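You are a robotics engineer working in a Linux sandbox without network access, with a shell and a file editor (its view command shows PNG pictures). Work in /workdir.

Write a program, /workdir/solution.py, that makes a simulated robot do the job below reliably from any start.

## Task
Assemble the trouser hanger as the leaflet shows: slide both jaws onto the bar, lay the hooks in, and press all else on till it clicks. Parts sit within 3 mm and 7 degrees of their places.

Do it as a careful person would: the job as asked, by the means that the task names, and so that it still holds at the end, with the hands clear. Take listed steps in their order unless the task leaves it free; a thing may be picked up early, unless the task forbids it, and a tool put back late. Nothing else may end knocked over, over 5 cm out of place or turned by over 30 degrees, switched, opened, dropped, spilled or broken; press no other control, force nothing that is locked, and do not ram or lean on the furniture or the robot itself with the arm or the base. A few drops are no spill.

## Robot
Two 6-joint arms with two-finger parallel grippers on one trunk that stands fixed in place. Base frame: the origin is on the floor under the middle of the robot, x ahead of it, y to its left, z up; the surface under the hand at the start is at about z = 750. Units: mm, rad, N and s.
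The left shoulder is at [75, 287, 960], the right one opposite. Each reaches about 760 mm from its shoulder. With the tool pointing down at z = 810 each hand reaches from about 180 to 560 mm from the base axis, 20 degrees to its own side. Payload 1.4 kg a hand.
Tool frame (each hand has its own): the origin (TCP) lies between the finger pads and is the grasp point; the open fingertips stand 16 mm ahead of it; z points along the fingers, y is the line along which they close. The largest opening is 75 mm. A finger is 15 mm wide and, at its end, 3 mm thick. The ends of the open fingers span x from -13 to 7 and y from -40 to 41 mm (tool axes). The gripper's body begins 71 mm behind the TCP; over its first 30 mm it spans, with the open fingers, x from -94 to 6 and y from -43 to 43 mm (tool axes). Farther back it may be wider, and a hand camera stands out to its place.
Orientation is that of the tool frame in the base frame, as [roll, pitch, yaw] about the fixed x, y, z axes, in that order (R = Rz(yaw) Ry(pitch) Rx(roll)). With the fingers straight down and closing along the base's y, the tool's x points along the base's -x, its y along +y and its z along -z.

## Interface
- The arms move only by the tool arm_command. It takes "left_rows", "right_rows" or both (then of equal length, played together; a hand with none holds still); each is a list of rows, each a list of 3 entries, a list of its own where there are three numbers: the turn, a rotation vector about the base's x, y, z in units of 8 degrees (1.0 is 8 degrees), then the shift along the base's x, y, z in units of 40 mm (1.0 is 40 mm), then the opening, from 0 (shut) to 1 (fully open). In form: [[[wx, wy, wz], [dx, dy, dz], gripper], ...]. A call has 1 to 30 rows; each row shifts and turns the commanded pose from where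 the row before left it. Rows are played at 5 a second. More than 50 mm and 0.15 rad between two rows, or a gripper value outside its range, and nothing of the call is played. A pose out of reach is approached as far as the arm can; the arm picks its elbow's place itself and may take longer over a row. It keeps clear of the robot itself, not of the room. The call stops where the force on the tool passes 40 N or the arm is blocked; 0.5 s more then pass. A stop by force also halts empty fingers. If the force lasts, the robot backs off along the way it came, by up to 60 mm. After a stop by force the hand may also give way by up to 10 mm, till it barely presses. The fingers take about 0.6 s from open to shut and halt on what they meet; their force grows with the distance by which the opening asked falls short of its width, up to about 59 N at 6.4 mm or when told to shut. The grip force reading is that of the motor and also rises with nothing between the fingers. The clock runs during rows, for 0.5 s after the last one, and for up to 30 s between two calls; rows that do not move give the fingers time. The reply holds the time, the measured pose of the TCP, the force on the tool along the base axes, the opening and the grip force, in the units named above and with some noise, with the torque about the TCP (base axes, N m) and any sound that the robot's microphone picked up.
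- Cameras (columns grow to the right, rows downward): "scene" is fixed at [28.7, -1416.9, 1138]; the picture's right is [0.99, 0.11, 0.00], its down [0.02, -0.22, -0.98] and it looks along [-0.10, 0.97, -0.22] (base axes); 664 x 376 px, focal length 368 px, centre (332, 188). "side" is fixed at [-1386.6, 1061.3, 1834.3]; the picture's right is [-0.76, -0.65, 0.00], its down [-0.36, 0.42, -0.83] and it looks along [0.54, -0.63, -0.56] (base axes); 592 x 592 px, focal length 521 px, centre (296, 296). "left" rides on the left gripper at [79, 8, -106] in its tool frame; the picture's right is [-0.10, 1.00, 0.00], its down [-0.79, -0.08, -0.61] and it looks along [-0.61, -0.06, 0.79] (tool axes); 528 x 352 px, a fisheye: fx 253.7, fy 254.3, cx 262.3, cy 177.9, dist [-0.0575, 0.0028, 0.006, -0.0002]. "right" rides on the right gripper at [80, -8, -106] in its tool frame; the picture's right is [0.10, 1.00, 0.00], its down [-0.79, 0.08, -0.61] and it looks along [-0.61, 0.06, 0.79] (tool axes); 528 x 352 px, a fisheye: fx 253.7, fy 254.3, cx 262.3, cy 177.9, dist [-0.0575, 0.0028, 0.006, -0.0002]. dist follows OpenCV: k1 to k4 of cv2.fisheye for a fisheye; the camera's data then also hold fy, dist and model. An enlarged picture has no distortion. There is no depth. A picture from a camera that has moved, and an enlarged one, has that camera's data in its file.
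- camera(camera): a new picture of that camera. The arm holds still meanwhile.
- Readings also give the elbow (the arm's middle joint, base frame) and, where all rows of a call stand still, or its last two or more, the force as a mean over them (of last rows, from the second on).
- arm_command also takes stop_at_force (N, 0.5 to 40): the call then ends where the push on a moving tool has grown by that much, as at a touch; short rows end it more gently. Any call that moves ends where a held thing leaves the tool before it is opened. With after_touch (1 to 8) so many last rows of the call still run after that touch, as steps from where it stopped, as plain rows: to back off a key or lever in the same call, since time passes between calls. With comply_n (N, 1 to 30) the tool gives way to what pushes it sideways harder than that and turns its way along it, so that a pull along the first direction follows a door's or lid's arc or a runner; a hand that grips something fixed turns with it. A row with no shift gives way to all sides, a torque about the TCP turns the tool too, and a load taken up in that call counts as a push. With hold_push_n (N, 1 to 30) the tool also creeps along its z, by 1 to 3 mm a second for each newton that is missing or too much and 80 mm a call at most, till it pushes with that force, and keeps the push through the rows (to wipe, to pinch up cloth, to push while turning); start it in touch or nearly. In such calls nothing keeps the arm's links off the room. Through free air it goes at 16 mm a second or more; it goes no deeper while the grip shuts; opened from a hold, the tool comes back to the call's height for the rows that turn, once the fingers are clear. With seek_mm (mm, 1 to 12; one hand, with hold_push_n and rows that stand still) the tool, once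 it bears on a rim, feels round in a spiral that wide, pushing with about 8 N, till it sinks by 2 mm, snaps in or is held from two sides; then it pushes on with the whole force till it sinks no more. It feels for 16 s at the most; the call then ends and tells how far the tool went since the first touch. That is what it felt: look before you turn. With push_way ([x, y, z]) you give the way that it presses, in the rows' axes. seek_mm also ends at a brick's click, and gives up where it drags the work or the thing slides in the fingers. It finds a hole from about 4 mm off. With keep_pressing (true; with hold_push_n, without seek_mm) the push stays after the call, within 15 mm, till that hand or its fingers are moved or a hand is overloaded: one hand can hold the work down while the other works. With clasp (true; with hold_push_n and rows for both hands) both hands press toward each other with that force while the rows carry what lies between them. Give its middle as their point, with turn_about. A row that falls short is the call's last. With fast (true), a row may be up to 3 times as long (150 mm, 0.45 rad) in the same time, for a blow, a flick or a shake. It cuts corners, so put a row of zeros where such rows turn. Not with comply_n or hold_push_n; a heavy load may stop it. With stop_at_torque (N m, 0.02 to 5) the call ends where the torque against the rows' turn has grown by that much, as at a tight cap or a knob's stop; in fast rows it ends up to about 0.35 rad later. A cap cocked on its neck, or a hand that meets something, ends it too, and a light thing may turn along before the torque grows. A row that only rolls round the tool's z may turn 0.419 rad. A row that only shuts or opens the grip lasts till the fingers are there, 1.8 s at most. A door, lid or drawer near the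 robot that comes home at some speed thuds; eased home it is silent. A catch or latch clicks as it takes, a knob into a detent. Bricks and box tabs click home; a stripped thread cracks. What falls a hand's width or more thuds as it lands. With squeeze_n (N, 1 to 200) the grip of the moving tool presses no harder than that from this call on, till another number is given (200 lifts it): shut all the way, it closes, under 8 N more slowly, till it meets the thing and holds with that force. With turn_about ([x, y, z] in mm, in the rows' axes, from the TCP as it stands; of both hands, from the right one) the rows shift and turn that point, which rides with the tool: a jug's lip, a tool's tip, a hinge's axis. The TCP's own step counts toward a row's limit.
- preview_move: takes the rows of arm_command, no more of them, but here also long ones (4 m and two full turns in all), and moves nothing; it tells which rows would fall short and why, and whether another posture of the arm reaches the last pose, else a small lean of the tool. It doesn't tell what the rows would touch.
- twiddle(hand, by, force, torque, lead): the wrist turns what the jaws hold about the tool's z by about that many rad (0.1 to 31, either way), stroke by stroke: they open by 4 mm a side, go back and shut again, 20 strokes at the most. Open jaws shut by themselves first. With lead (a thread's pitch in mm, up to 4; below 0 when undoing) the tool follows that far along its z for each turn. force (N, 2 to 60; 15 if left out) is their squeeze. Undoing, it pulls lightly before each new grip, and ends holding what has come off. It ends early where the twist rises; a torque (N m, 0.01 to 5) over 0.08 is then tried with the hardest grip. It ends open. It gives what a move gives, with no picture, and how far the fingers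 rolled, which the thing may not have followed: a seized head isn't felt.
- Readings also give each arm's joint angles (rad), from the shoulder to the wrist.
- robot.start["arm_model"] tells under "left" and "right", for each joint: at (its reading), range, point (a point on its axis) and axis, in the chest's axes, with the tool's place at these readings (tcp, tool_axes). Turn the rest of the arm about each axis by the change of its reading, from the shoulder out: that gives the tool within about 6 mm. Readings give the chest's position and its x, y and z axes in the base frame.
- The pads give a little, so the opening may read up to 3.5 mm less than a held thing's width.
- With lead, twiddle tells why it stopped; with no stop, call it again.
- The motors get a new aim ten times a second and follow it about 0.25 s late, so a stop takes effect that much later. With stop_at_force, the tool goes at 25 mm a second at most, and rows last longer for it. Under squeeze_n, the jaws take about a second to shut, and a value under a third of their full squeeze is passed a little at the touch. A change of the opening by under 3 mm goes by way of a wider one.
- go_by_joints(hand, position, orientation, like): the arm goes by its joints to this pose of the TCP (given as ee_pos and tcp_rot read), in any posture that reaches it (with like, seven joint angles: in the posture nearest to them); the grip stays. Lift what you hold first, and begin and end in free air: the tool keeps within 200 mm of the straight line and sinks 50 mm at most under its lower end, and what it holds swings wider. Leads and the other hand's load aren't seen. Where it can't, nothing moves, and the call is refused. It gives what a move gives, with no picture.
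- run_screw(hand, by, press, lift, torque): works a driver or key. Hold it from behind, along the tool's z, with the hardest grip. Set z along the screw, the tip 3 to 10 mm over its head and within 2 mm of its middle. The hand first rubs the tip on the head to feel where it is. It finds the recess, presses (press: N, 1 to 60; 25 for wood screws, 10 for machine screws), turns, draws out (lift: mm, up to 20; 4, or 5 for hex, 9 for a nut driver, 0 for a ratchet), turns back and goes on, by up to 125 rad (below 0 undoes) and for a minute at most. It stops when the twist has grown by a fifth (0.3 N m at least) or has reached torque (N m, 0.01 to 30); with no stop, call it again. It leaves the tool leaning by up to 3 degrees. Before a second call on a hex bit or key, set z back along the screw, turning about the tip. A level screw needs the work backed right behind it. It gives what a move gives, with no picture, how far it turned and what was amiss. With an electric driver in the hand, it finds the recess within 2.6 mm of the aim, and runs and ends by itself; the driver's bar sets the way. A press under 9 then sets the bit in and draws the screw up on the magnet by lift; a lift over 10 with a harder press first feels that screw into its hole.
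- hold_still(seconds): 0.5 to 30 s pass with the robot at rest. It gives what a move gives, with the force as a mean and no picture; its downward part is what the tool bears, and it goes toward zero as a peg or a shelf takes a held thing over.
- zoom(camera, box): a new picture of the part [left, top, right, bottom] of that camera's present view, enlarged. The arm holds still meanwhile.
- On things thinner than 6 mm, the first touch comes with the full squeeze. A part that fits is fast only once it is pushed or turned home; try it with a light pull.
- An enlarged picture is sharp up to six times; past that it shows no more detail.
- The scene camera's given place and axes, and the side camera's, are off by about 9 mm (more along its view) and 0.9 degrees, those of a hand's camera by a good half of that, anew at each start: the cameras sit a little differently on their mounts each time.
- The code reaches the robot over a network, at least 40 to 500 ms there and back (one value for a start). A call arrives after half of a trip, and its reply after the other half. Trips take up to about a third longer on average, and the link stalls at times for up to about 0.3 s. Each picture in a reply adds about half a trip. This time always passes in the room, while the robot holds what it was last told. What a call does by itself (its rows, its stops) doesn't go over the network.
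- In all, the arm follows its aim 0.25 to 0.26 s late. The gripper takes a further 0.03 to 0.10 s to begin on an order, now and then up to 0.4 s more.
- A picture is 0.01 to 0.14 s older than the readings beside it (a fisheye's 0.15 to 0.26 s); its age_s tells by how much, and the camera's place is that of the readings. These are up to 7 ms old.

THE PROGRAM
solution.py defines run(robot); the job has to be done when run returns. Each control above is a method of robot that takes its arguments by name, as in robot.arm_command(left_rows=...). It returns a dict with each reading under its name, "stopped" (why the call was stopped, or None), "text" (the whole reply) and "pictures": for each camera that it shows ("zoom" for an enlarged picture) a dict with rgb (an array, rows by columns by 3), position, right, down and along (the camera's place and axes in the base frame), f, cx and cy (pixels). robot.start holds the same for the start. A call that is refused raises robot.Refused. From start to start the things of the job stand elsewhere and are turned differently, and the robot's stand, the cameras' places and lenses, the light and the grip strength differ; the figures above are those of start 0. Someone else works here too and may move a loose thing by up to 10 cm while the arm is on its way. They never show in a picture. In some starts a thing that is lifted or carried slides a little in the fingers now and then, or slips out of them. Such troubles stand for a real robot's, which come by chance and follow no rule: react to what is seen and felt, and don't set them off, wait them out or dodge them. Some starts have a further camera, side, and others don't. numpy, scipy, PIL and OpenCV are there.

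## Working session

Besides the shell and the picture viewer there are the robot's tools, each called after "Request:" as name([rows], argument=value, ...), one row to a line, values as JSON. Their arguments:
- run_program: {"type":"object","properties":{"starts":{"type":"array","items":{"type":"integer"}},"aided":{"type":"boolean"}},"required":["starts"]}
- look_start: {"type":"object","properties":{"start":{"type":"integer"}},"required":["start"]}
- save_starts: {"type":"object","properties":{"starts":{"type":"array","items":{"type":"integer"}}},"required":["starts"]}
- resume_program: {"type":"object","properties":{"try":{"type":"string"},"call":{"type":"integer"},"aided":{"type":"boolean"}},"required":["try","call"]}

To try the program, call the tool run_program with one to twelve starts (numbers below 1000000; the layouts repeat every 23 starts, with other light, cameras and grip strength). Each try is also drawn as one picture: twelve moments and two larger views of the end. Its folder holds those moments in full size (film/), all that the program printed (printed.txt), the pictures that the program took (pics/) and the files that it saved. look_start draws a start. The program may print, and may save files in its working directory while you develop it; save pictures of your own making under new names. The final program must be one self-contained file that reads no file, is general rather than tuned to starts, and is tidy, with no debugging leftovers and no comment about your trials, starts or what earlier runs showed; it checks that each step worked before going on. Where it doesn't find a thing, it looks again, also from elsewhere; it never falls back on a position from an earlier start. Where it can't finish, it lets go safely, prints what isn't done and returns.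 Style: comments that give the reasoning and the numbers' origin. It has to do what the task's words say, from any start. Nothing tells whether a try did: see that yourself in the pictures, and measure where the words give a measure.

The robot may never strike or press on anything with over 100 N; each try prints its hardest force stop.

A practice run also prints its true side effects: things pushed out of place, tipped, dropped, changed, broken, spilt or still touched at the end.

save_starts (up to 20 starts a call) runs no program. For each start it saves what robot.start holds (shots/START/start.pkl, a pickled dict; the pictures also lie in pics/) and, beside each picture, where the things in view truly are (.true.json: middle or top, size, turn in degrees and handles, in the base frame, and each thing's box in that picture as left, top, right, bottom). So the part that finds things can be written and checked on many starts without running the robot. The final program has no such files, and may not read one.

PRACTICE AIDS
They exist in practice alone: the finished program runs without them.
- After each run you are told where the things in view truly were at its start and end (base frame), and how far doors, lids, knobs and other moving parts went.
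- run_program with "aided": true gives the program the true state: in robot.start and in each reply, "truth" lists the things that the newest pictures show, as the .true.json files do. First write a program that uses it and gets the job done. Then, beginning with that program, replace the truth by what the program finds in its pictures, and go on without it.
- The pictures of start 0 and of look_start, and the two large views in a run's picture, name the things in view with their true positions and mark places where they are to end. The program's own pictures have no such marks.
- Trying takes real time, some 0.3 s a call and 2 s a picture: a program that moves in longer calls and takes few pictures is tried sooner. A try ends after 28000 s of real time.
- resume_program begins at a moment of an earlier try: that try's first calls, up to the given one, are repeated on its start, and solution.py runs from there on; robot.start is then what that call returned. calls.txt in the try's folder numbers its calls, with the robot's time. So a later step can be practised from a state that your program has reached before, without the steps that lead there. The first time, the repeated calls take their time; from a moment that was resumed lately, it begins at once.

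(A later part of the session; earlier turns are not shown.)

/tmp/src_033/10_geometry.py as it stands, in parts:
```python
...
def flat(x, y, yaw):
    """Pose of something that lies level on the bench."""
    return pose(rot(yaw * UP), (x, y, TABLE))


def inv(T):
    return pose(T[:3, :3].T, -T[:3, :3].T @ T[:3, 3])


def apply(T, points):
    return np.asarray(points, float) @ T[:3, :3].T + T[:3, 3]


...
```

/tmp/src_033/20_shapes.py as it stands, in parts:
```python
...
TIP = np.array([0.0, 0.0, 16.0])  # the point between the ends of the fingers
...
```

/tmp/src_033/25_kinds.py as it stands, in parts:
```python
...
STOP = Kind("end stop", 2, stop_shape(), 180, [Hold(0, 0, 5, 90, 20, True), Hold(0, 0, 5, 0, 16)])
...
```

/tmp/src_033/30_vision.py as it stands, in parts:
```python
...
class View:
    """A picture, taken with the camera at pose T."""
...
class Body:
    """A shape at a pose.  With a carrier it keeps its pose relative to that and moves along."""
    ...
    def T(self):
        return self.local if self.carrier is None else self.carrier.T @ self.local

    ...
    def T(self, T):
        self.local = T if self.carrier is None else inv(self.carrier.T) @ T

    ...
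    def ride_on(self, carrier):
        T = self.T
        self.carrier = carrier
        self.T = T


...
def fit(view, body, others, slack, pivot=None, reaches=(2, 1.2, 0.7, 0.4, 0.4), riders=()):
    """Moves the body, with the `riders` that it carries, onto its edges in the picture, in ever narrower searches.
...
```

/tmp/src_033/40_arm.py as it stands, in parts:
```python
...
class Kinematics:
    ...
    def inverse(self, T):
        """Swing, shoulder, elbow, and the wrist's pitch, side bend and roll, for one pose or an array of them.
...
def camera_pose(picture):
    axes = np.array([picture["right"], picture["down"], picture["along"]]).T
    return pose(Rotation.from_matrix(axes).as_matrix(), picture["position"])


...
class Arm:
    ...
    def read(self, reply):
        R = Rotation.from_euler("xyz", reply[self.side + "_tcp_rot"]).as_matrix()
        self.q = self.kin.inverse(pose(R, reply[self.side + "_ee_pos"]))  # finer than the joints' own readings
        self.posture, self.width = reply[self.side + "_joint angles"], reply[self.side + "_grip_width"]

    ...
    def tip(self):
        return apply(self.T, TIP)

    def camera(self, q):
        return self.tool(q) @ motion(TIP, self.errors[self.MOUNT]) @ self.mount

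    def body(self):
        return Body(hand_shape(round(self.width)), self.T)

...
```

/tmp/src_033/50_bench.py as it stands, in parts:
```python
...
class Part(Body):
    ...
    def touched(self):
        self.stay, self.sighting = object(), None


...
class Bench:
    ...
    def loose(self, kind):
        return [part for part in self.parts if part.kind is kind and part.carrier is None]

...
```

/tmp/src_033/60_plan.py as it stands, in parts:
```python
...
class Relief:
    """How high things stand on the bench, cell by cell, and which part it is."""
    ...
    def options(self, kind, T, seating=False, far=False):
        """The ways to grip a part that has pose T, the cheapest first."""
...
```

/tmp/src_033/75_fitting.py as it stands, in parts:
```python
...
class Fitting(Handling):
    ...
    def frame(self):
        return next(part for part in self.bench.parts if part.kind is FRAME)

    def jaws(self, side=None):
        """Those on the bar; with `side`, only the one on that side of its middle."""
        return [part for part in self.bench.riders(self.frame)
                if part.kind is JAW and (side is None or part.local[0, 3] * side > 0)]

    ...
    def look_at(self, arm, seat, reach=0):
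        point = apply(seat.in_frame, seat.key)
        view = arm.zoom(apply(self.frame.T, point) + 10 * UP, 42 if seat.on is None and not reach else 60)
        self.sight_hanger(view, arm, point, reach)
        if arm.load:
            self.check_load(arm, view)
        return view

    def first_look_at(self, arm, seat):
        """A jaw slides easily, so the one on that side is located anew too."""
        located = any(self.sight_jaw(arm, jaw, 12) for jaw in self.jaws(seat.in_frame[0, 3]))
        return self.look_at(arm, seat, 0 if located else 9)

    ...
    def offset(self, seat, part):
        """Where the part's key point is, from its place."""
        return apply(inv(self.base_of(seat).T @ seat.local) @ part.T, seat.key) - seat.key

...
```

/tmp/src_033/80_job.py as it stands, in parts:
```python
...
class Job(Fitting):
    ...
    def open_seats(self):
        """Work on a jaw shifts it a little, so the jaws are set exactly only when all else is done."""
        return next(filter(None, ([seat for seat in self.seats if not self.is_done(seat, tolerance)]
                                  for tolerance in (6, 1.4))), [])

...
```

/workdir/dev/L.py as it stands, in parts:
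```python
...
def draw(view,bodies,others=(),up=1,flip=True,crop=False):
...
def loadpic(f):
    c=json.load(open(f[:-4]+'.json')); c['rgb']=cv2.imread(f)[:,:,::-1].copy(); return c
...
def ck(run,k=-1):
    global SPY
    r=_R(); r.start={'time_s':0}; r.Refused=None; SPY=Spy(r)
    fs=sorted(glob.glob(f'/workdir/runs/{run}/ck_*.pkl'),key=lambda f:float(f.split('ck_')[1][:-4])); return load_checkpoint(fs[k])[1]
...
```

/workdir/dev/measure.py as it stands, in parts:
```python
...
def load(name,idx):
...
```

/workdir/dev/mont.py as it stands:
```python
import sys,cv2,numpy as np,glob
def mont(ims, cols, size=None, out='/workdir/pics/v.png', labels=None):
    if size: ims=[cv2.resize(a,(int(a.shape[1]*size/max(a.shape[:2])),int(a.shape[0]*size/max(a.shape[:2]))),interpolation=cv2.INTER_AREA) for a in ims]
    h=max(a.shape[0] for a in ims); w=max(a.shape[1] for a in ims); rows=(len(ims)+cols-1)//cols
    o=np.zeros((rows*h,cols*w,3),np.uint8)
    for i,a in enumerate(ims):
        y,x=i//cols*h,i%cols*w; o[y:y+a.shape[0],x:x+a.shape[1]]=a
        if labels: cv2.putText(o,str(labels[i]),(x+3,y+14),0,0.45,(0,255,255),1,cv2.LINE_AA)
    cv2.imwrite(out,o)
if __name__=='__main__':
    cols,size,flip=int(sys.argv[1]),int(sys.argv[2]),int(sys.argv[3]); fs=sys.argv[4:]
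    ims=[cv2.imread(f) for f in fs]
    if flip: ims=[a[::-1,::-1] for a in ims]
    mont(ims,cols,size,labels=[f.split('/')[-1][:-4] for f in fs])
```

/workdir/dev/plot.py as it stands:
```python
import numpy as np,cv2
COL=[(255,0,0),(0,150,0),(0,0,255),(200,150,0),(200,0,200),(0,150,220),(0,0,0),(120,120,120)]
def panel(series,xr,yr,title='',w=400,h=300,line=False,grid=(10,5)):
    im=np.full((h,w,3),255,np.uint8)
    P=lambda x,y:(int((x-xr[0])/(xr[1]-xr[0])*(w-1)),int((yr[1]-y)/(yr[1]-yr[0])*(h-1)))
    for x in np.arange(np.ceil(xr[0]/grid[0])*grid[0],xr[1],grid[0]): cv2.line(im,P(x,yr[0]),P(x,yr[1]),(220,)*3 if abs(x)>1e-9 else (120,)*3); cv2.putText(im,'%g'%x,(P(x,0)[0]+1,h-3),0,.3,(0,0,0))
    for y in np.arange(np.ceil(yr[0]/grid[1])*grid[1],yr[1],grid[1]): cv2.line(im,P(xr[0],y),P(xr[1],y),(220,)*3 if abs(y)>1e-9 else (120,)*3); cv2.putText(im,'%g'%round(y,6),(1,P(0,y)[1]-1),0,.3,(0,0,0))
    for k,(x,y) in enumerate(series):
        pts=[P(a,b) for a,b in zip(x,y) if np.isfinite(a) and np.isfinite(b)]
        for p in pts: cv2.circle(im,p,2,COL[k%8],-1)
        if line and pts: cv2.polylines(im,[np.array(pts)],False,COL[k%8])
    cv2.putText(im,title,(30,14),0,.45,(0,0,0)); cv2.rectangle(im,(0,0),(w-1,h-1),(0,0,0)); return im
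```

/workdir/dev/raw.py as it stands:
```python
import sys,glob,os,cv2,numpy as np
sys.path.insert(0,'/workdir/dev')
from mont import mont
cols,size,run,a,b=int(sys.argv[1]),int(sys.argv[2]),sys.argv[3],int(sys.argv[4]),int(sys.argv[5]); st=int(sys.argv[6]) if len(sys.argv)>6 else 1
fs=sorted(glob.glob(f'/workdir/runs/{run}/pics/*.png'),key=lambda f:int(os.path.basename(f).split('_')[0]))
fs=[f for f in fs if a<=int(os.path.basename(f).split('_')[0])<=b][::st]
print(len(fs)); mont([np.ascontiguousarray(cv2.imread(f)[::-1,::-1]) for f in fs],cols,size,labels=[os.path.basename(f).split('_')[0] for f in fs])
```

```bash
cd /workdir; cat src/20_shapes.py src/25_kinds.py
```

```text
# --------------------------------------------------------------------------------------
# Shapes: every part is a union of convex pieces, each given by its corners
# --------------------------------------------------------------------------------------

def rect(x0, x1, y0, y1, z):
    return [(x0, y0, z), (x1, y0, z), (x1, y1, z), (x0, y1, z)]


def box(x0, x1, y0, y1, z0, z1):
    return rect(x0, x1, y0, y1, z0) + rect(x0, x1, y0, y1, z1)


def prism(outline, z0, z1):
    return [(x, y, z) for z in (z0, z1) for x, y in outline]


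def circle(x, y, radius, z, corners=16):
    return [(x + radius * math.cos(a), y + radius * math.sin(a), z)
            for a in np.arange(corners) * 2 * np.pi / corners]


def arc(y, radius, first_degree, last_degree, count):
    return [(radius * math.cos(a), y + radius * math.sin(a))
            for a in np.radians(np.linspace(first_degree, last_degree, count))]


def pair(points, axis=0):
    """A piece and its mirror image."""
    return [np.array(points, float), np.array(points, float) * np.where(np.arange(3) == axis, -1, 1)]


def band(line, width, height):
    """The pieces of a bent band with round ends."""
    line = np.array(line, float)
    side = unit(np.gradient(line, axis=0))[:, ::-1] * [1, -1] * width / 2
    return ([prism([*(line + side)[k:k + 2], *(line - side)[k:k + 2]], 0, height) for k in range(len(line) - 1)]
            + [circle(*end, width / 2, 0) + circle(*end, width / 2, height) for end in line[[0, -1]]])


class Shape:
    """A solid with points strewn along its edges.  `holes` are rims drawn on upper faces."""

    def __init__(self, colour, pieces, holes=(), fillet=0.0, spacing=1.0):
        self.colour, self.fillet = colour, fillet
        self.pieces = [np.array(p, float) for p in pieces]
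        self.corners = np.vstack(self.pieces)
        self.low, self.high = self.corners.min(axis=0), self.corners.max(axis=0)
        self.middle = (self.low + self.high) / 2
        self.radius = np.linalg.norm(self.corners - self.middle, axis=1).max()
        planes, edges = [], []
        for piece in self.pieces:
            hull = ConvexHull(piece)
            planes.append(np.unique(hull.equations.round(5), axis=0))
            for i, neighbours in enumerate(hull.neighbors):
                for j in neighbours[neighbours > i]:
                    n1, n2 = hull.equations[i, :3], hull.equations[j, :3]
                    if n1 @ n2 < 0.9995:
                        edges.append((*piece[np.intersect1d(hull.simplices[i], hull.simplices[j])], n1, n2, False))
        for hole in map(np.array, holes):
            edges += [(a, b, UP, unit(hole.mean(axis=0) - (a + b) / 2), True)
                      for a, b in zip(hole, np.roll(hole, 1, axis=0))]
        self.planes = np.vstack(planes).astype(np.float32)
        self.first_plane = np.cumsum([0] + [len(p) for p in planes[:-1]])
        samples = []
        for a, b, n1, n2, is_hole in edges:
            count = max(1, round(np.linalg.norm(b - a) / spacing))
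            samples += [(*(a + (b - a) * (k + 0.5) / count), *(b - a), *n1, *n2, is_hole) for k in range(count)]
        points, along, n1, n2, is_hole = np.split(np.array(samples), [3, 6, 9, 12], axis=1)
        # Where a face runs on into a neighbouring piece there is no edge to be seen.
        cosine = np.sum(n1 * n2, axis=1, keepdims=True)
        real = np.ones(len(points), bool)
        for face, other in ((n1, n2), (n2, n1)):
            real &= self.distance(points + 0.2 * unit(other - cosine * face) - 0.1 * face) > 0
        real |= is_hole[:, 0] > 0
        self.points, self.along, self.n1, self.n2, self.cosine = (
            a[real] for a in (points, unit(along), n1, n2, cosine))

    def distance(self, points):
        """A lower bound of each point's distance from the solid; negative inside."""
        height = points.astype(np.float32) @ self.planes[:, :3].T + self.planes[:, 3]
        return np.maximum.reduceat(height, self.first_plane, axis=1).min(axis=1)

    def hides(self, points, eye, grow):
        """Whether the solid, grown by `grow`, cuts the line from each point to the eye."""
        height = points.astype(np.float32) @ self.planes[:, :3].T + (self.planes[:, 3] - np.float32(grow))
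        rate = (eye - points).astype(np.float32) @ self.planes[:, :3].T
        rate[np.abs(rate) < 1e-9] = 1e-9
        cut = -height / rate
        enter = np.maximum.reduceat(np.where(rate < 0, cut, 0), self.first_plane, axis=1)
        leave = np.minimum.reduceat(np.where(rate > 0, cut, 1), self.first_plane, axis=1)
        return (np.maximum(enter, 0) < leave).any(axis=1)

    def edges(self, eye):
        """Edge points that face the eye, with their outward direction across the line of sight."""
        sight = unit(eye - self.points)
        f1, f2 = np.sum(sight * self.n1, axis=1), np.sum(sight * self.n2, axis=1)
        across = np.cross(sight, self.along)
        length = np.linalg.norm(across, axis=1, keepdims=True) + 1e-9
        corner = (self.n1 + self.n2) / (1 + self.cosine)
        across *= np.where(np.sum(across * corner, axis=1, keepdims=True) < 0, -1, 1) / length
        outline = np.minimum(f1, f2) < 0
        rounded = self.points + self.fillet * (np.where(outline[:, None], across, unit(corner)) - corner)
        keep = (np.maximum(f1, f2) > 0) & (outline | (self.cosine[:, 0] < 0.85)) & (length[:, 0] > 0.3)
        return [a[keep] for a in (self.points, rounded, across, self.along, outline)]


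def outlines(shape, T):
    return [apply(T, piece) for piece in shape.pieces]


# All sizes below were measured by fitting the pieces to enlarged pictures of the parts.  Each part has the
# axes that the frame has in the finished hanger (x along the bar, y towards the large hook), and z = 0 where
# it stands on the bench.

def frame_shape():
    top, floor = 11.83, 2.35
    hub = pair(prism([(7.35, -20), (14.09, -20), (51.9, -8.03), (51.9, 8.03), (14.09, 13), (7.35, 13)], 0, top))
    slot = [box(-7.35, 7.35, -20, 8.33, 0, floor), box(-7.35, 7.35, 8.33, 14.08, 0, top)]
    neck = (pair(box(7.34, 14.09, 13, 22.35, 0, top)) + pair(box(3.86, 14.09, 22.35, 44.07, 0, top))
            + pair(box(14.09, 17, 41.15, 44.07, 0, top)) + [box(-7.34, 7.34, 14.08, 44.07, 0, floor)])
    bar = (pair(box(51.9, 90, -8.03, 8.03, 2.3, 9.7))
           + pair(box(90, 160, -6.04, 6.04, 3.55, 8.53) + [(166, y, z) for y in (-3.3, 3.3) for z in (4.8, 7.2)]))
    post = [circle(0, 0, 2.5, floor) + circle(0, 0, 2.5, 16.5) + circle(0, 0, 1.74, 19.05)]
    return Shape("white", hub + slot + neck + bar + post, pair(circle(155, 0, 2.5, 8.53)), fillet=0.28)


def large_hook_shape():
    line = [(0, 50.55), (0.08, 53.7), (1.78, 58.2), (5.53, 62.7), (11.5, 66.9), (17.15, 71.2)]
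    return Shape("grey", band(line + arc(88, 24, -33, 195, 20), 8.15, 10.45)
                 + [box(-3.47, 3.47, 22.1, 50.55, 3.8, 10.45), box(-6.96, 6.96, 14.5, 22.1, 3.8, 10.45)])


def small_hook_shape():
    line = [(0.11, -26), (-2.03, -30), (-7.19, -34)] + arc(-46, 14, 142, 380, 16)
    shank = [box(-6.95, 6.95, -20.65, 7.9, 2.55, 10.93), box(-6.95, 6.95, -27.94, -20.65, 0, 10.93)]
    return Shape("grey", band(line, 8.14, 10.93) + shank, [circle(0, 0, 3.1, 10.93)])


def jaw_shape():
    tunnel = pair(box(-18, 18, 6.6, 10, 2.5, 9.1), axis=1) + [box(-18, 18, -10, 10, 9.1, 11.6)]
    hinge = pair(box(13.2, 18, -4, 4, 11.6, 19.8) + rect(14.75, 18, -2.2, 2.2, 22.6))
    pocket = pair(box(11.55, 13.95, -59.55, -44.45, 2.5, 5)) + [
        box(-13.95, 13.95, y0, y1, 2.5, 5) for y0, y1 in ((-44.45, -42), (-62, -59.55))]
    plate_and_ridge = [box(-18, 18, -62, 30, 0, 2.5), box(-11.95, 11.95, -2.5, 2.5, 11.6, 14.6)]
    return Shape("blue", plate_and_ridge + tunnel + hinge + pocket, pair(rect(12.33, 15.08, -30.66, -17.34, 2.5)))


def lever_shape():
    halves = ([(9.94, 30.1), (17, 22.1), (17, 4.64)], [(12.6, 4.64), (12.6, -4.64)], [(17, -4.64), (17, -12.05)],
              [(12.6, -12.05), (12.6, -33.85)], [(12.6, -33.85), (17, -41.8), (17, -57.75), (12.8, -61.9)])
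    return Shape("white", [np.vstack(pair(prism(half, 3.9, 7.6))) for half in halves])


def spring_shape():
    outer = [(14.3, 0), (14.3, 17.4), (13.6, 19.5), (6.8, 20.8), (0, 20.85)]
    inner = [(13.1, 0), (13.1, 16.9), (12.7, 18.4), (6.7, 19.6), (0, 19.65)]
    return Shape("steel", [piece for k in range(4) for piece in pair(
        [(x, y, z) for x, z in outer[k:k + 2] + inner[k:k + 2] for y in (-6, 6)])])


def cover_shape():
    legs = pair(box(14.45, 17.5, -13.47, 13.47, 2.2, 10.75) + rect(15.8, 17.5, -13.47, 13.47, 0))
    return Shape("white", [box(-17.5, 17.5, -13.47, 13.47, 10.75, 13)] + legs, fillet=0.22)


def stop_shape():
    legs = pair(box(-8, 8, 6.4, 9.8, 2, 9) + rect(-8, 8, 8, 9.8, 0), axis=1)
    return Shape("grey", [box(-8, 8, -9.8, 9.8, 9, 14.3)] + legs, fillet=0.3)


def pad_shape():
    return Shape("black", [box(-11, 11, -7, 7, 1.2, 7.7) + rect(-10, 10, -6, 6, 0)], fillet=0.1)


def button_shape():
    return Shape("red", [circle(0, 0, 11, 0, 48) + circle(0, 0, 11, 9.75, 48)], fillet=0.4)


# The hand, in the tool's axes.  Finger sections, measured in the other hand's pictures:
# z, x of the slanting front edge, thickness at the straight back edge (x = 6) and at the front edge.
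FINGER = [(16, -5.8, 2.5, 2.5), (-4, -23, 5.7, 6.5), (-24, -41, 11, 18.5), (-44, -65.5, 19.2, 26.7), (-71, -94, 26, 30)]
PALM = box(-98, 8, -64, 64, -85, -71)
TIP = np.array([0.0, 0.0, 16.0])  # the point between the ends of the fingers


def finger_pieces(width, sections):
    rings = [[(6, width / 2, z), (front, width / 2, z), (6, width / 2 + back_t, z), (front, width / 2 + front_t, z)]
             for z, front, back_t, front_t in sections]
    return [piece for a, b in zip(rings, rings[1:]) for piece in pair(a + b, axis=1)]


@functools.lru_cache(maxsize=None)
def hand_shape(width):
    slides = box(-20, 8, -width / 2 - 5, width / 2 + 5, -72, -64.5)
    return Shape("black", finger_pieces(width, FINGER) + [slides, PALM], spacing=20)


def fingertips_shape(width):
    """The last 14 mm of the fingers, with the rounded corner that the hand's camera sees as their point."""
    face = [(4.2, 16, 2.5), (6, 14, 2.8), (-5.8, 16, 2.5), (6, 2, 4.5), (-17.8, 2, 5)]
    return Shape("black", pair([(x, width / 2 + y, z) for x, z, thick in face for y in (0, thick)], axis=1),
                 fillet=0.6, spacing=0.3)
# --------------------------------------------------------------------------------------
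# The kinds of part, and how each can be gripped
# --------------------------------------------------------------------------------------

# A hold, in the part's axes: the middle of the faces that are pinched, the height of the fingers' lowest
# point, the direction in which they close (degrees from x), and whether it leaves room to seat the part.
Hold = collections.namedtuple("Hold", "x y z closing width seats askew", defaults=[False, 0])


class Kind:
    """`period` is the turn, in degrees, after which the part looks and fits the same."""

    def __init__(self, name, count, shape, period, holds):
        self.name, self.count, self.shape, self.period, self.holds = name, count, shape, period, holds
        self.upright = self

    def __str__(self):
        return self.name


class Fallen(Kind):
    """A kind of part that has fallen over by a quarter turn about its x (0) or y (1) axis.
    Its hold closes along that axis, so that the hand can turn it back."""

    def __init__(self, kind, axis, how):
        turn = pose(rot(np.eye(3)[axis] * np.pi / 2))
        size = np.abs(apply(turn, kind.shape.high - kind.shape.low))
        fall = shift(z=size[2] / 2) @ turn @ shift(*-kind.shape.middle)
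        colour = kind.shape.colour.replace("steel", "mirror")  # upright steel faces show nothing but the mat
        shape = Shape(colour, outlines(kind.shape, fall), fillet=kind.shape.fillet)
        hold = Hold(0, 0, max(size[2] / 2 - 4, 3), 90 * axis, round(size[axis]))
        super().__init__(f"{kind.upright} {how}", 0, shape, 360 if kind.upright is kind else 180, [hold])
        self.upright, self.axis = kind.upright, np.eye(3)[axis]


def fallen_kinds(kind, axis):
    on_end = Fallen(kind, axis, "on end")
    return [on_end, Fallen(on_end, axis, "on its back"), Fallen(kind, 1 - axis, "on its side")]


def ring_holds(y, radius, band_degrees):
    across = [Hold(0, y, 3, closing, 2 * radius + 8, closing == 0) for closing in (0, -18, -36)]
    return across + [Hold(*arc(y, radius, degrees, degrees, 1)[0], 3, degrees, 8) for degrees in band_degrees]


FRAME = Kind("frame", 1, frame_shape(), 360, [Hold(0, 27, 3, 0, 28)] + [Hold(x, 0, 3, 90, 16) for x in (-68, 68)])
SMALL_HOOK = Kind("small hook", 1, small_hook_shape(), 360, ring_holds(-46, 14, ()) + [Hold(0, -10, 3, 0, 14)])
LARGE_HOOK = Kind("large hook", 1, large_hook_shape(), 360,
                  ring_holds(88, 24, range(30, 180, 30)) + [Hold(0, 37, 3, 0, 7)])
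BUTTON = Kind("button", 1, button_shape(), 15, [Hold(0, 0, 3.5, 0, 22, True)])
COVER = Kind("neck cover", 1, cover_shape(), 180, [Hold(0, 0, 4.5, 0, 35, True), Hold(0, 0, 4.5, 90, 27)])
JAW = Kind("jaw", 2, jaw_shape(), 360, [Hold(0, 0, 11.5, 0, 36, True), Hold(0, 0, 5, 90, 20)])
PAD = Kind("pad", 2, pad_shape(), 180, [Hold(0, 0, 3.3, 0, 22, True), Hold(0, 0, 2.5, 90, 14, False)])
STOP = Kind("end stop", 2, stop_shape(), 180, [Hold(0, 0, 5, 90, 20, True), Hold(0, 0, 5, 0, 16)])
LEVER = Kind("lever", 2, lever_shape(), 360,
             [Hold(0, -25, 2, 0, 25, True), Hold(0, 13, 2, 0, 34), Hold(0, -50, 2, 0, 34)])
SPRING = Kind("spring", 2, spring_shape(), 180, [Hold(0, 0, 12, 0, 29, True), Hold(0, 0, 10, 90, 12)])
KINDS = [FRAME, SMALL_HOOK, LARGE_HOOK, BUTTON, COVER, JAW, PAD, STOP, LEVER, SPRING]
FALLEN = fallen_kinds(SPRING, 0) + fallen_kinds(STOP, 1) + fallen_kinds(COVER, 0)  # the others are too flat to tip
```

```bash
cd /workdir; python3 dev/raw.py 5 300 033_start122 1503 1572
```

```text
17
```

View /workdir/pics/v.png

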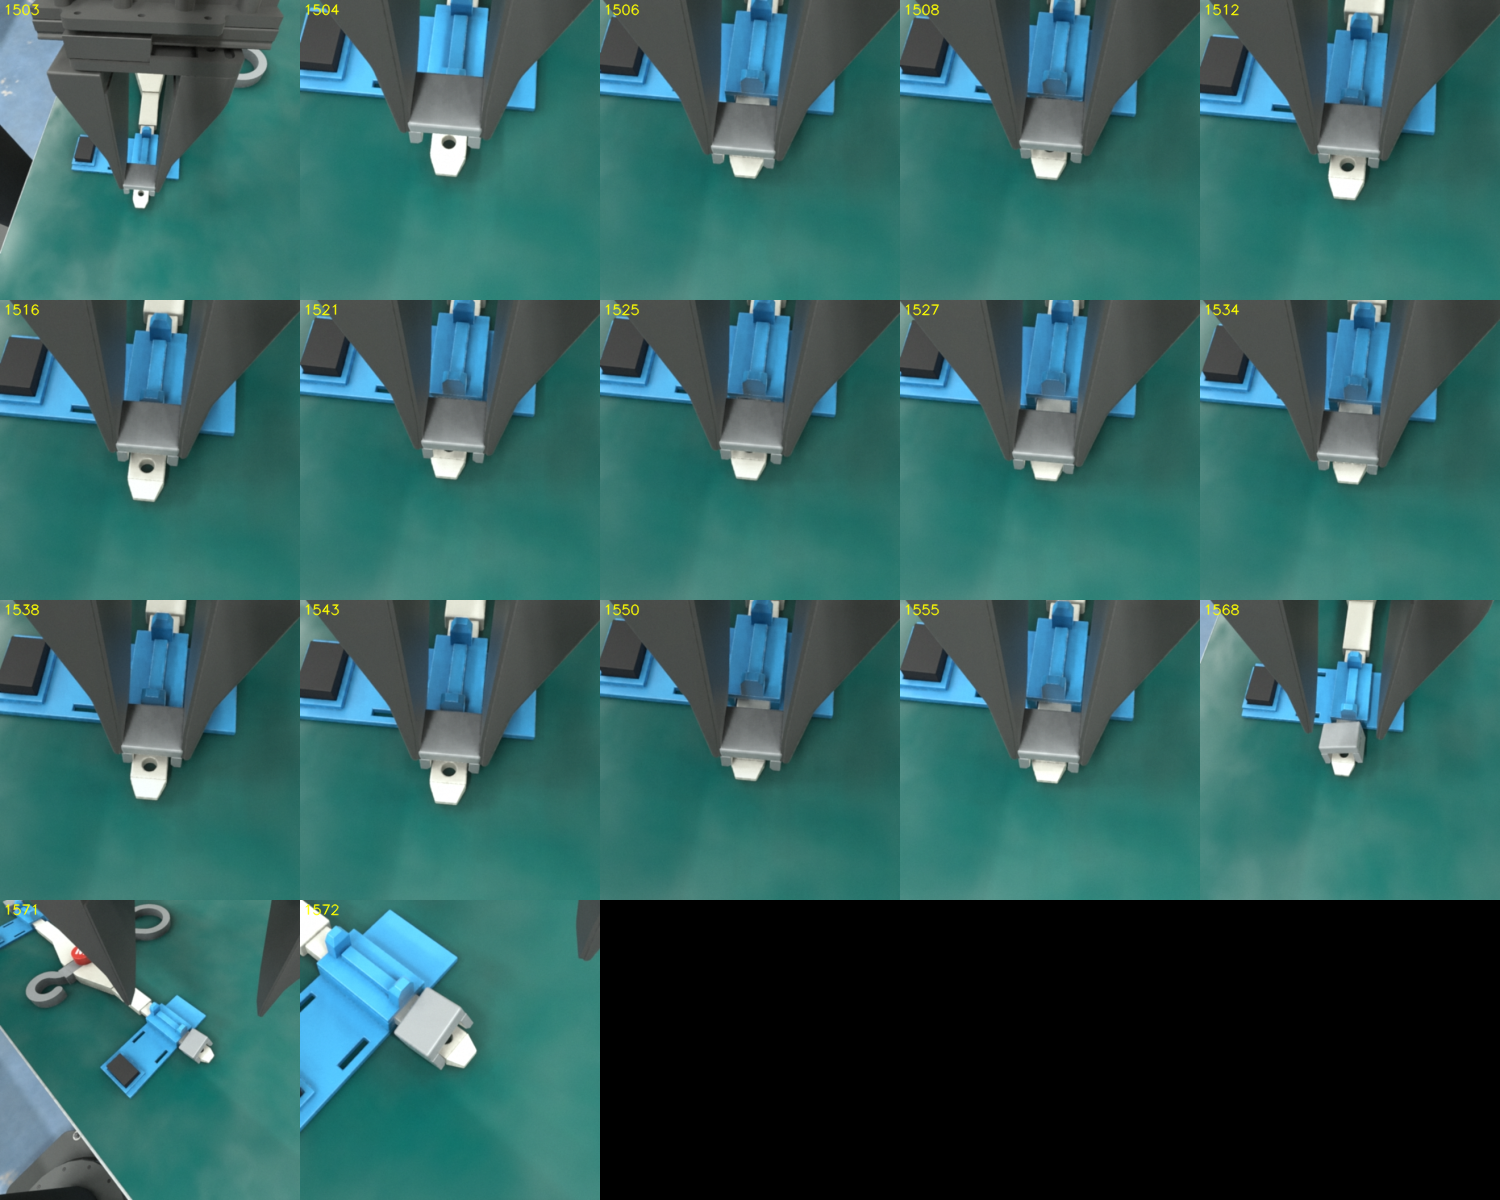

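```bash
cd /workdir; cat runs/033_start122/pics/1508_zoom.json; echo; cat > dev/r122.py <<'E'
exec(open('/workdir/dev/L.py').read())
job=ck('034_start122',-8); arm=job.arms[1]
fs=sorted(glob.glob('/workdir/runs/033_start122/pics/*.png'),key=lambda f:int(os.path.basename(f).split('_')[0]))
def num(f): return int(os.path.basename(f).split('_')[0])
if __name__=='__main__':
  for a,b in ((1044,1178),(1502,1568)):
    q0=None
    for f in fs:
        if a<=num(f)<=b:
            c=json.load(open(f[:-4]+'.json')); arm.q=arm.kin.inverse(camera_pose(c)@inv(arm.stated_mount))
            print(num(f),arm.tip.round(1),arm.q.round(2) if q0 is None else ((arm.q-q0)*1000).round(0)); q0=arm.q
E
OMP_NUM_THREADS=1 python3 dev/r122.py
```

```text
{"position": [354.6, -163.9, 900.0], "right": [-0.994, -0.104, 0.0324], "down": [-0.0749, 0.8684, 0.49], "along": [-0.0791, 0.4847, -0.8711], "f": 822.1, "cx": 268.7, "cy": 345.8, "age_s": 0.208}
1044 [ 350.2 -126.9  793.4] [ 0.64  0.5   1.89  0.71  1.51 -0.93]
1045 [ 350.2 -126.9  793.4] [-0.  0. -0.  0.  0.  0.]
1046 [ 350.2 -126.9  793.4] [-0.  0. -0.  0. -0. -0.]
1048 [ 353.7 -124.9  768. ] [-18.  61.  18. -83. -35. -33.]
1052 [ 355.1 -123.7  764.7] [  2.  10.  -1. -13.   2.   0.]
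1054 [ 353.6 -124.4  765. ] [ 1. -1.  1.  5. -1.  1.]
1061 [ 351.6 -127.   760.7] [-3. 14. -1.  3.  0. -1.]
1065 [ 353.6 -122.2  761.5] [  4.  -4.  -0. -13.  -7.   1.]
1068 [ 354.2 -121.9  761.3] [-4.  0. -0. -3. -6. -1.]
1071 [ 354.  -120.6  761.3] [ 1. -1.  1. -2. -5.  0.]
1074 [ 351.9 -121.5  757.7] [ 1. 11.  0. -0. -1.  0.]
1077 [ 353.2 -121.7  756.9] [ -2.  -9.  19. -26.   0. -10.]
1082 [ 354.2 -117.1  759.9] [ -1. -10.  -1.  -4. -20.  -0.]
1084 [ 353.9 -115.9  759.8] [ 1.  0. -1. -1. -4.  1.]
1088 [ 352.8 -117.1  757.1] [-1.  8.  0. -0.  0. -0.]
1092 [ 356.6 -115.1  757.1] [ 13.  11. -16.  -1.  29.  19.]
1096 [ 355.9 -110.8  759.4] [ -2.  -8.  -1.   4. -28. -27.]
1099 [ 356.  -108.9  759.6] [  1.  -1.  -0.   0.  -9. -24.]
1107 [ 355.4 -109.9  756.8] [-1.  9. -1. -2. -0. -1.]
1111 [ 355.2 -104.7  758.9] [ -0.  -8.   1.  -6. -24.   0.]
1115 [354.7 -99.9 758.9] [  3.  -0.  -1.  -5. -20. -15.]
1118 [354.7 -96.7 758.8] [  0.  -1.   1.  -8. -13.  -0.]
1122 [356.1 -93.  758.3] [ -2.   2.  -1. -13. -17.  -0.]
1126 [356.2 -89.9 758.6] [ -0.  -1.   1.  -5. -15. -15.]
1135 [355.7 -85.7 756.3] [ -1.   7.  -0. -12. -21.  -0.]
1140 [355.1 -89.2 758.5] [-0. -6. -0. 15. 13. -0.]
1142 [354.5 -88.  758.7] [-1.  0. -1.  1. -9.  0.]
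1146 [354.7 -86.9 758.6] [ 2.  0.  0. -3. -1. -0.]
1149 [353.6 -85.9 758.9] [ 1. -0. -1.  3. -6. -0.]
1159 [353.3 -86.5 756.3] [-1.  9. -3. -0. -0.  0.]
1164 [353.4 -84.7 758.1] [ -1.  -5.  -0.   0. -10.  -1.]
1166 [354.2 -81.8 758.2] [ 1.  0. -1. -8. -8.  1.]
1170 [355.3 -76.3 758.5] [  1.  -0.   0. -13. -21. -23.]
1174 [354.9 -72.8 758.8] [  1.  -0.  -0.  -7. -15.   0.]
1178 [354.9 -68.2 759. ] [ -1.   1.  -0. -11. -21.   0.]
1502 [ 349.2 -121.3  794.8] [ 0.74  0.66  1.68  0.92  1.67 -0.83]
1503 [ 349.2 -121.3  794.8] [-0. -0.  0. -0.  0.  0.]
1504 [ 349.2 -121.3  794.8] [0. 0. 0. 0. 0. 0.]
1506 [ 347.9 -118.4  769.1] [ 10.  56.  22. -76.  -0.   1.]
1508 [ 349.6 -116.   768.1] [ -1.  -0.  -0. -12.  -6.  -0.]
1512 [ 349.1 -109.5  765.6] [  1.  -0.   1. -18. -28.   0.]
1516 [ 348.8 -108.8  766.4] [ 1. -3. -0.  2. -3.  0.]
1521 [ 350.5 -116.1  770. ] [ 0. -1. -0. 17. 38. -0.]
1525 [ 349.8 -115.6  768.1] [ 0.  5. -0. -3. -4.  0.]
1527 [ 347.4 -117.4  763.9] [ 1. 13.  1.  0. -0.  0.]
1534 [ 348.8 -117.8  764.4] [-4. -3.  0. -3. -1. -1.]
1538 [ 350.4 -108.1  762. ] [  2.  -3.  -0. -29. -30.   1.]
1543 [ 349.6 -109.6  762.5] [-2. -1.  1.  5.  0. -1.]
1550 [ 351.2 -117.1  765. ] [-0.  3. -2. 19. 37. -0.]
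1555 [ 350.2 -117.5  766. ] [ 0. -4.  3.  3. -2. -0.]
1568 [ 348.5 -112.6  788.5] [  2. -41. -39.  82. -23.   0.]
```

```bash
cd /workdir; grep -n "CHECKPOINT" runs/034_start122/log.txt | awk '{print NR-1,$0}' | tail -14; cat > dev/r122b.py <<'E'
exec(open('/workdir/dev/L.py').read())
fs=sorted(glob.glob('/workdir/runs/033_start122/pics/*.png'),key=lambda f:int(os.path.basename(f).split('_')[0]))
def num(f): return int(os.path.basename(f).split('_')[0])
def setup():
    for k in range(-14,0):
        job=ck('034_start122',k); s=job.open_seats()[0]
        if str(s)=='end stop on the right' and s.part is None: break
    arm=job.arms[1]; part=job.bench.loose(STOP)[0]
    return job,s,arm,part
ims=[];labs=[]
for a,b,T0 in ((1045,1099,flat(355,31,np.radians(-91))),(1503,1555,flat(352,38,np.radians(-91)))):
    job,seat,arm,part=setup(); job.frame.T=T0; job.site=T0
    F=[f for f in fs if a<=num(f)<=b]
    def load(f):
        c=loadpic(f); arm.q=arm.kin.inverse(camera_pose(c)@inv(arm.stated_mount)); return View(c,arm.camera(arm.q))
    load(F[0]); arm.width=18.5
    way=min(Relief(job.bench,[p for p in job.bench.parts if p is job.frame or p.seat]).options(STOP,T0@seat.stations[0],seating=True),key=lambda o:np.linalg.norm((o.T@o.grip.tool-arm.T)[:3,:3])+9*(o.grip.arm is not arm))
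    print('lean',way.grip.lean)
    arm.load,arm.take=part,way; part.touched(); part.ride_on(arm); part.local=inv(way.grip.tool)
    for p in job.bench.parts: p.touched()
    it=iter(F); cur=[None]
    def zoom(*a): cur[0]=next(it); return load(cur[0])
    arm.zoom=zoom
    v=job.first_look_at(arm,seat)
    for _ in F[2:]:
        v=job.look_at(arm,seat); others=[arm.body()]+job.bench.parts
        sh=[fit(v,Body(p.shape,p.T),[o for o in others if o is not p],[.01]*6,None,(0.4,)) for p in (job.frame,job.jaws(1)[0],part)]
        print(num(cur[0]),'seat',apply(job.frame.T,(155,0,0)).round(1),'jaw',job.jaws(1)[0].local[:3,3].round(1),'off',job.offset(seat,part).round(1),'held',apply(inv(part.local),TIP).round(1),[(round(s.share,2),s.count) for s in sh])
        if num(cur[0]) in(1071,1077,1508,1534,1512,1082): ims.append(draw(v,[job.frame,job.jaws(1)[0],part],others,up=1)); labs.append(num(cur[0]))
mont(ims,3,520,labels=labs)
E
OMP_NUM_THREADS=1 python3 dev/r122b.py 2>&1 | sed 's/np.float64//g'
```

```text
18 161:[611 p245 748s] CHECKPOINT call 611 cpu 57
19 172:[654 p259 798s] CHECKPOINT call 654 cpu 62
20 178:[677 p265 834s] CHECKPOINT call 677 cpu 63
21 189:[712 p276 874s] CHECKPOINT call 712 cpu 68
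22 195:[742 p282 916s] CHECKPOINT call 742 cpu 70
23 213:[815 p305 992s] CHECKPOINT call 815 cpu 73
24 221:[834 p310 1015s] CHECKPOINT call 834 cpu 75
25 238:[890 p324 1087s] CHECKPOINT call 890 cpu 78
26 246:[906 p327 1111s] CHECKPOINT call 906 cpu 80
27 255:[952 p342 1166s] CHECKPOINT call 952 cpu 82
28 265:[985 p353 1210s] CHECKPOINT call 985 cpu 83
29 278:[1044 p370 1277s] CHECKPOINT call 1044 cpu 86
30 290:[1097 p387 1340s] CHECKPOINT call 1097 cpu 89
31 300:[1123 p393 1383s] CHECKPOINT call 1123 cpu 91
lean 0
[0 p0 0s] jaw [117.44  -0.35  -0.19] -0.07 0.61
1048 seat [ 353.2 -124.1  749.3] jaw [117.8  -0.5  -0. ] off [-0.8  0.3 13.7] held [1.4 0.  5.1] [((0.94), 145), ((0.94), 219), ((0.89), 108)]
1052 seat [ 353.1 -123.6  749.3] jaw [117.9  -0.5  -0. ] off [-1.6  1.9 10.4] held [1.5 0.1 5.2] [((0.92), 143), ((0.92), 230), ((0.88), 104)]
1054 seat [ 352.9 -123.1  749.2] jaw [118.   -0.5  -0. ] off [-0.5  0.5 10.6] held [1.6 0.  5.3] [((0.94), 140), ((0.95), 213), ((0.93), 98)]
1061 seat [ 353.  -123.8  748.8] jaw [118.1  -0.5  -0. ] off [ 1.2 -1.6  6.7] held [1.7 0.  5.3] [((0.58), 79), ((0.92), 217), ((0.84), 101)]
1065 seat [ 352.4 -122.3  748.4] jaw [118.1  -0.3   0. ] off [-2.   1.1  7.9] held [1.7 0.1 5.4] [((0.88), 147), ((0.93), 231), ((0.97), 97)]
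1068 seat [ 353.1 -123.5  748.7] jaw [118.1  -0.3  -0. ] off [-3.8  0.9  7.3] held [1.8 0.2 5.5] [((0.96), 163), ((0.89), 232), ((0.97), 87)]
1071 seat [ 353.  -123.4  748.9] jaw [118.1  -0.3  -0. ] off [-5.   0.9  7. ] held [1.8 0.2 5.6] [((0.96), 172), ((0.91), 237), ((0.97), 85)]
1074 seat [ 352.5 -122.5  748.5] jaw [118.1  -0.2   0. ] off [-3.4 -0.7  3.7] held [1.9 0.1 5.6] [((0.9), 158), ((0.9), 215), ((0.91), 82)]
1077 seat [ 353.  -123.6  748.6] jaw [117.9  -0.2  -0. ] off [-4.3  0.1  2.8] held [1.9 0.1 5.7] [((0.96), 171), ((0.89), 214), ((0.95), 78)]
1082 seat [ 353.8 -124.3  749.4] jaw [118.   -0.3  -0. ] off [-9.8  0.3  5. ] held [2.  0.2 5.8] [((0.95), 219), ((0.9), 219), ((0.97), 78)]
1084 seat [ 353.8 -123.6  749.2] jaw [118.   -0.5  -0. ] off [-10.3   0.1   5.2] held [2.  0.2 5.8] [((0.95), 217), ((0.92), 218), ((1.0), 80)]
1088 seat [ 353.3 -123.1  748.2] jaw [118.1  -0.3   0. ] off [-8.7 -0.6  3.2] held [2.  0.1 5.9] [((0.71), 139), ((0.93), 218), ((0.98), 77)]
1092 seat [ 356.3 -122.6  748.8] jaw [118.   -0.3  -0. ] off [-10.    0.5   2.6] held [2.  0.1 5.9] [((0.81), 184), ((0.98), 230), ((0.98), 77)]
[0 p0 0s] slid 0.63 0.84 [(118.42614237797476), (-117.73895842801238)] [(111.83827325942306), (-117.73895842801238)]
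1096 seat [ 356.3 -121.   748.9] jaw [111.8  -0.3  -0. ] off [-12.9  -0.2   4.9] held [2.1 0.2 5.9] [((0.74), 214), ((0.88), 221), ((1.0), 77)]
1099 seat [ 356.1 -120.2  749. ] jaw [111.8  -0.3  -0. ] off [-14.    0.1   5. ] held [2.1 0.2 6. ] [((0.61), 154), ((0.91), 227), ((1.0), 79)]
lean -10
[0 p0 0s] jaw [118.48   0.15  -0.12] -0.92 0.67
1506 seat [ 348.  -113.9  748.8] jaw [118.7   0.1  -0. ] off [ 2.1 -0.4 14.1] held [2.6 0.1 6.1] [((0.81), 68), ((0.92), 195), ((0.8), 94)]
1508 seat [ 348.1 -114.3  749. ] jaw [118.7   0.1  -0. ] off [-0.9  1.2 13.1] held [2.7 0.2 6.1] [((0.83), 79), ((0.95), 203), ((0.87), 92)]
1512 seat [ 348.3 -113.6  748.9] jaw [118.8   0.   -0. ] off [-6.9  0.6 10.5] held [2.6 0.2 6.2] [((0.87), 154), ((0.96), 211), ((0.95), 90)]
1516 seat [ 348.3 -113.8  749.2] jaw [118.8   0.   -0. ] off [-7.8  0.4 10.9] held [2.6 0.1 6.4] [((0.92), 161), ((0.93), 208), ((0.95), 91)]
1521 seat [ 348.1 -113.9  749.3] jaw [118.9   0.   -0. ] off [-0.5  2.2 14.3] held [2.8 0.2 6.4] [((0.83), 79), ((0.92), 218), ((0.88), 90)]
1525 seat [ 348.3 -113.7  749. ] jaw [118.9   0.   -0. ] off [-0.8  1.2 12.6] held [2.8 0.2 6.5] [((0.85), 80), ((0.95), 204), ((0.96), 89)]
1527 seat [ 348.1 -113.5  749.2] jaw [118.9   0.   -0. ] off [ 1.2 -0.8  8.1] held [2.8 0.2 6.6] [((0.86), 68), ((0.91), 199), ((0.94), 88)]
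1534 seat [ 348.8 -114.7  749.1] jaw [118.9   0.   -0. ] off [ 0.4 -0.2  8.6] held [2.8 0.1 6.7] [((0.87), 98), ((0.9), 215), ((0.89), 88)]
1538 seat [ 349.4 -113.9  749.3] jaw [118.9  -0.2  -0. ] off [-8.8  0.7  6. ] held [2.9 0.3 6.8] [((0.92), 158), ((0.94), 215), ((0.91), 78)]
1543 seat [ 349.2 -114.6  749.3] jaw [119.   -0.3  -0. ] off [-8.   0.2  6.5] held [2.9 0.2 6.9] [((0.91), 158), ((0.95), 210), ((0.87), 79)]
1550 seat [ 349.4 -114.4  749.8] jaw [119.   -0.2  -0. ] off [-0.1  1.4  8.3] held [3.  0.3 6.9] [((0.86), 82), ((0.9), 219), ((0.99), 83)]
1555 seat [ 349.5 -114.3  749.3] jaw [118.9  -0.3  -0. ] off [0.3 0.5 9.6] held [3.  0.2 7. ] [((0.85), 99), ((0.92), 204), ((0.97), 86)]
```

View /workdir/pics/v.png

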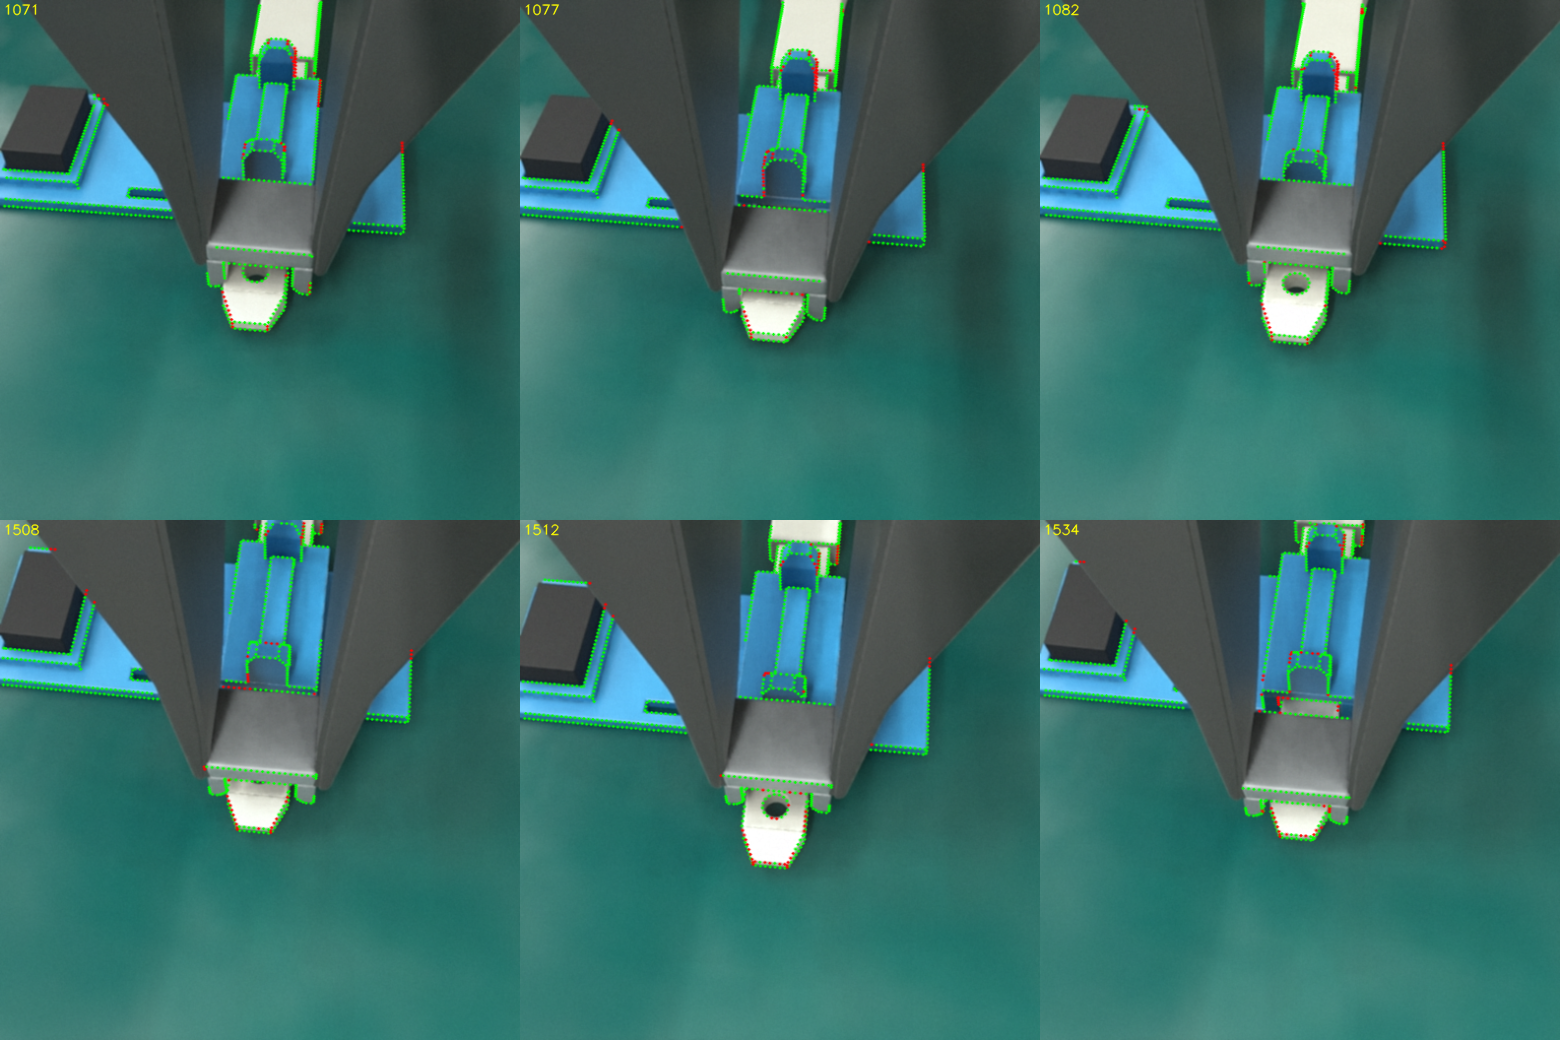

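```bash
cd /workdir; python3 dev/raw.py 6 250 033_start122 166 257; dev/lg 034_start122 130 170
```

```text
23
[147 p115] missing []
[147 p115] >> move_frame
[147 p115] >> pick frame <right lean 0 cost 1.0 at [436. -57.] -94>
[152 p118] fit locate frame 0.06/369 [0.06 1.37 0.44] [-0. 0. 0.2]
[152 p118] SETBACK the frame is no longer where it was
[152 p118] >> look_for frame
[156 p120] >> move_frame
[156 p120] >> pick frame <right lean 10 cost 2.0 at [501. 8.] -100>
[162 p123] fit locate frame 0.86/294 [1.83 -0.6 0.59] [-0.3 -1.1 -0.1]
[168 p123] straddle frame right beyond [-0.08 -1.14 2.01] miss [-0.04 -0.49 0.2 ] tip 4.78 10 False
```

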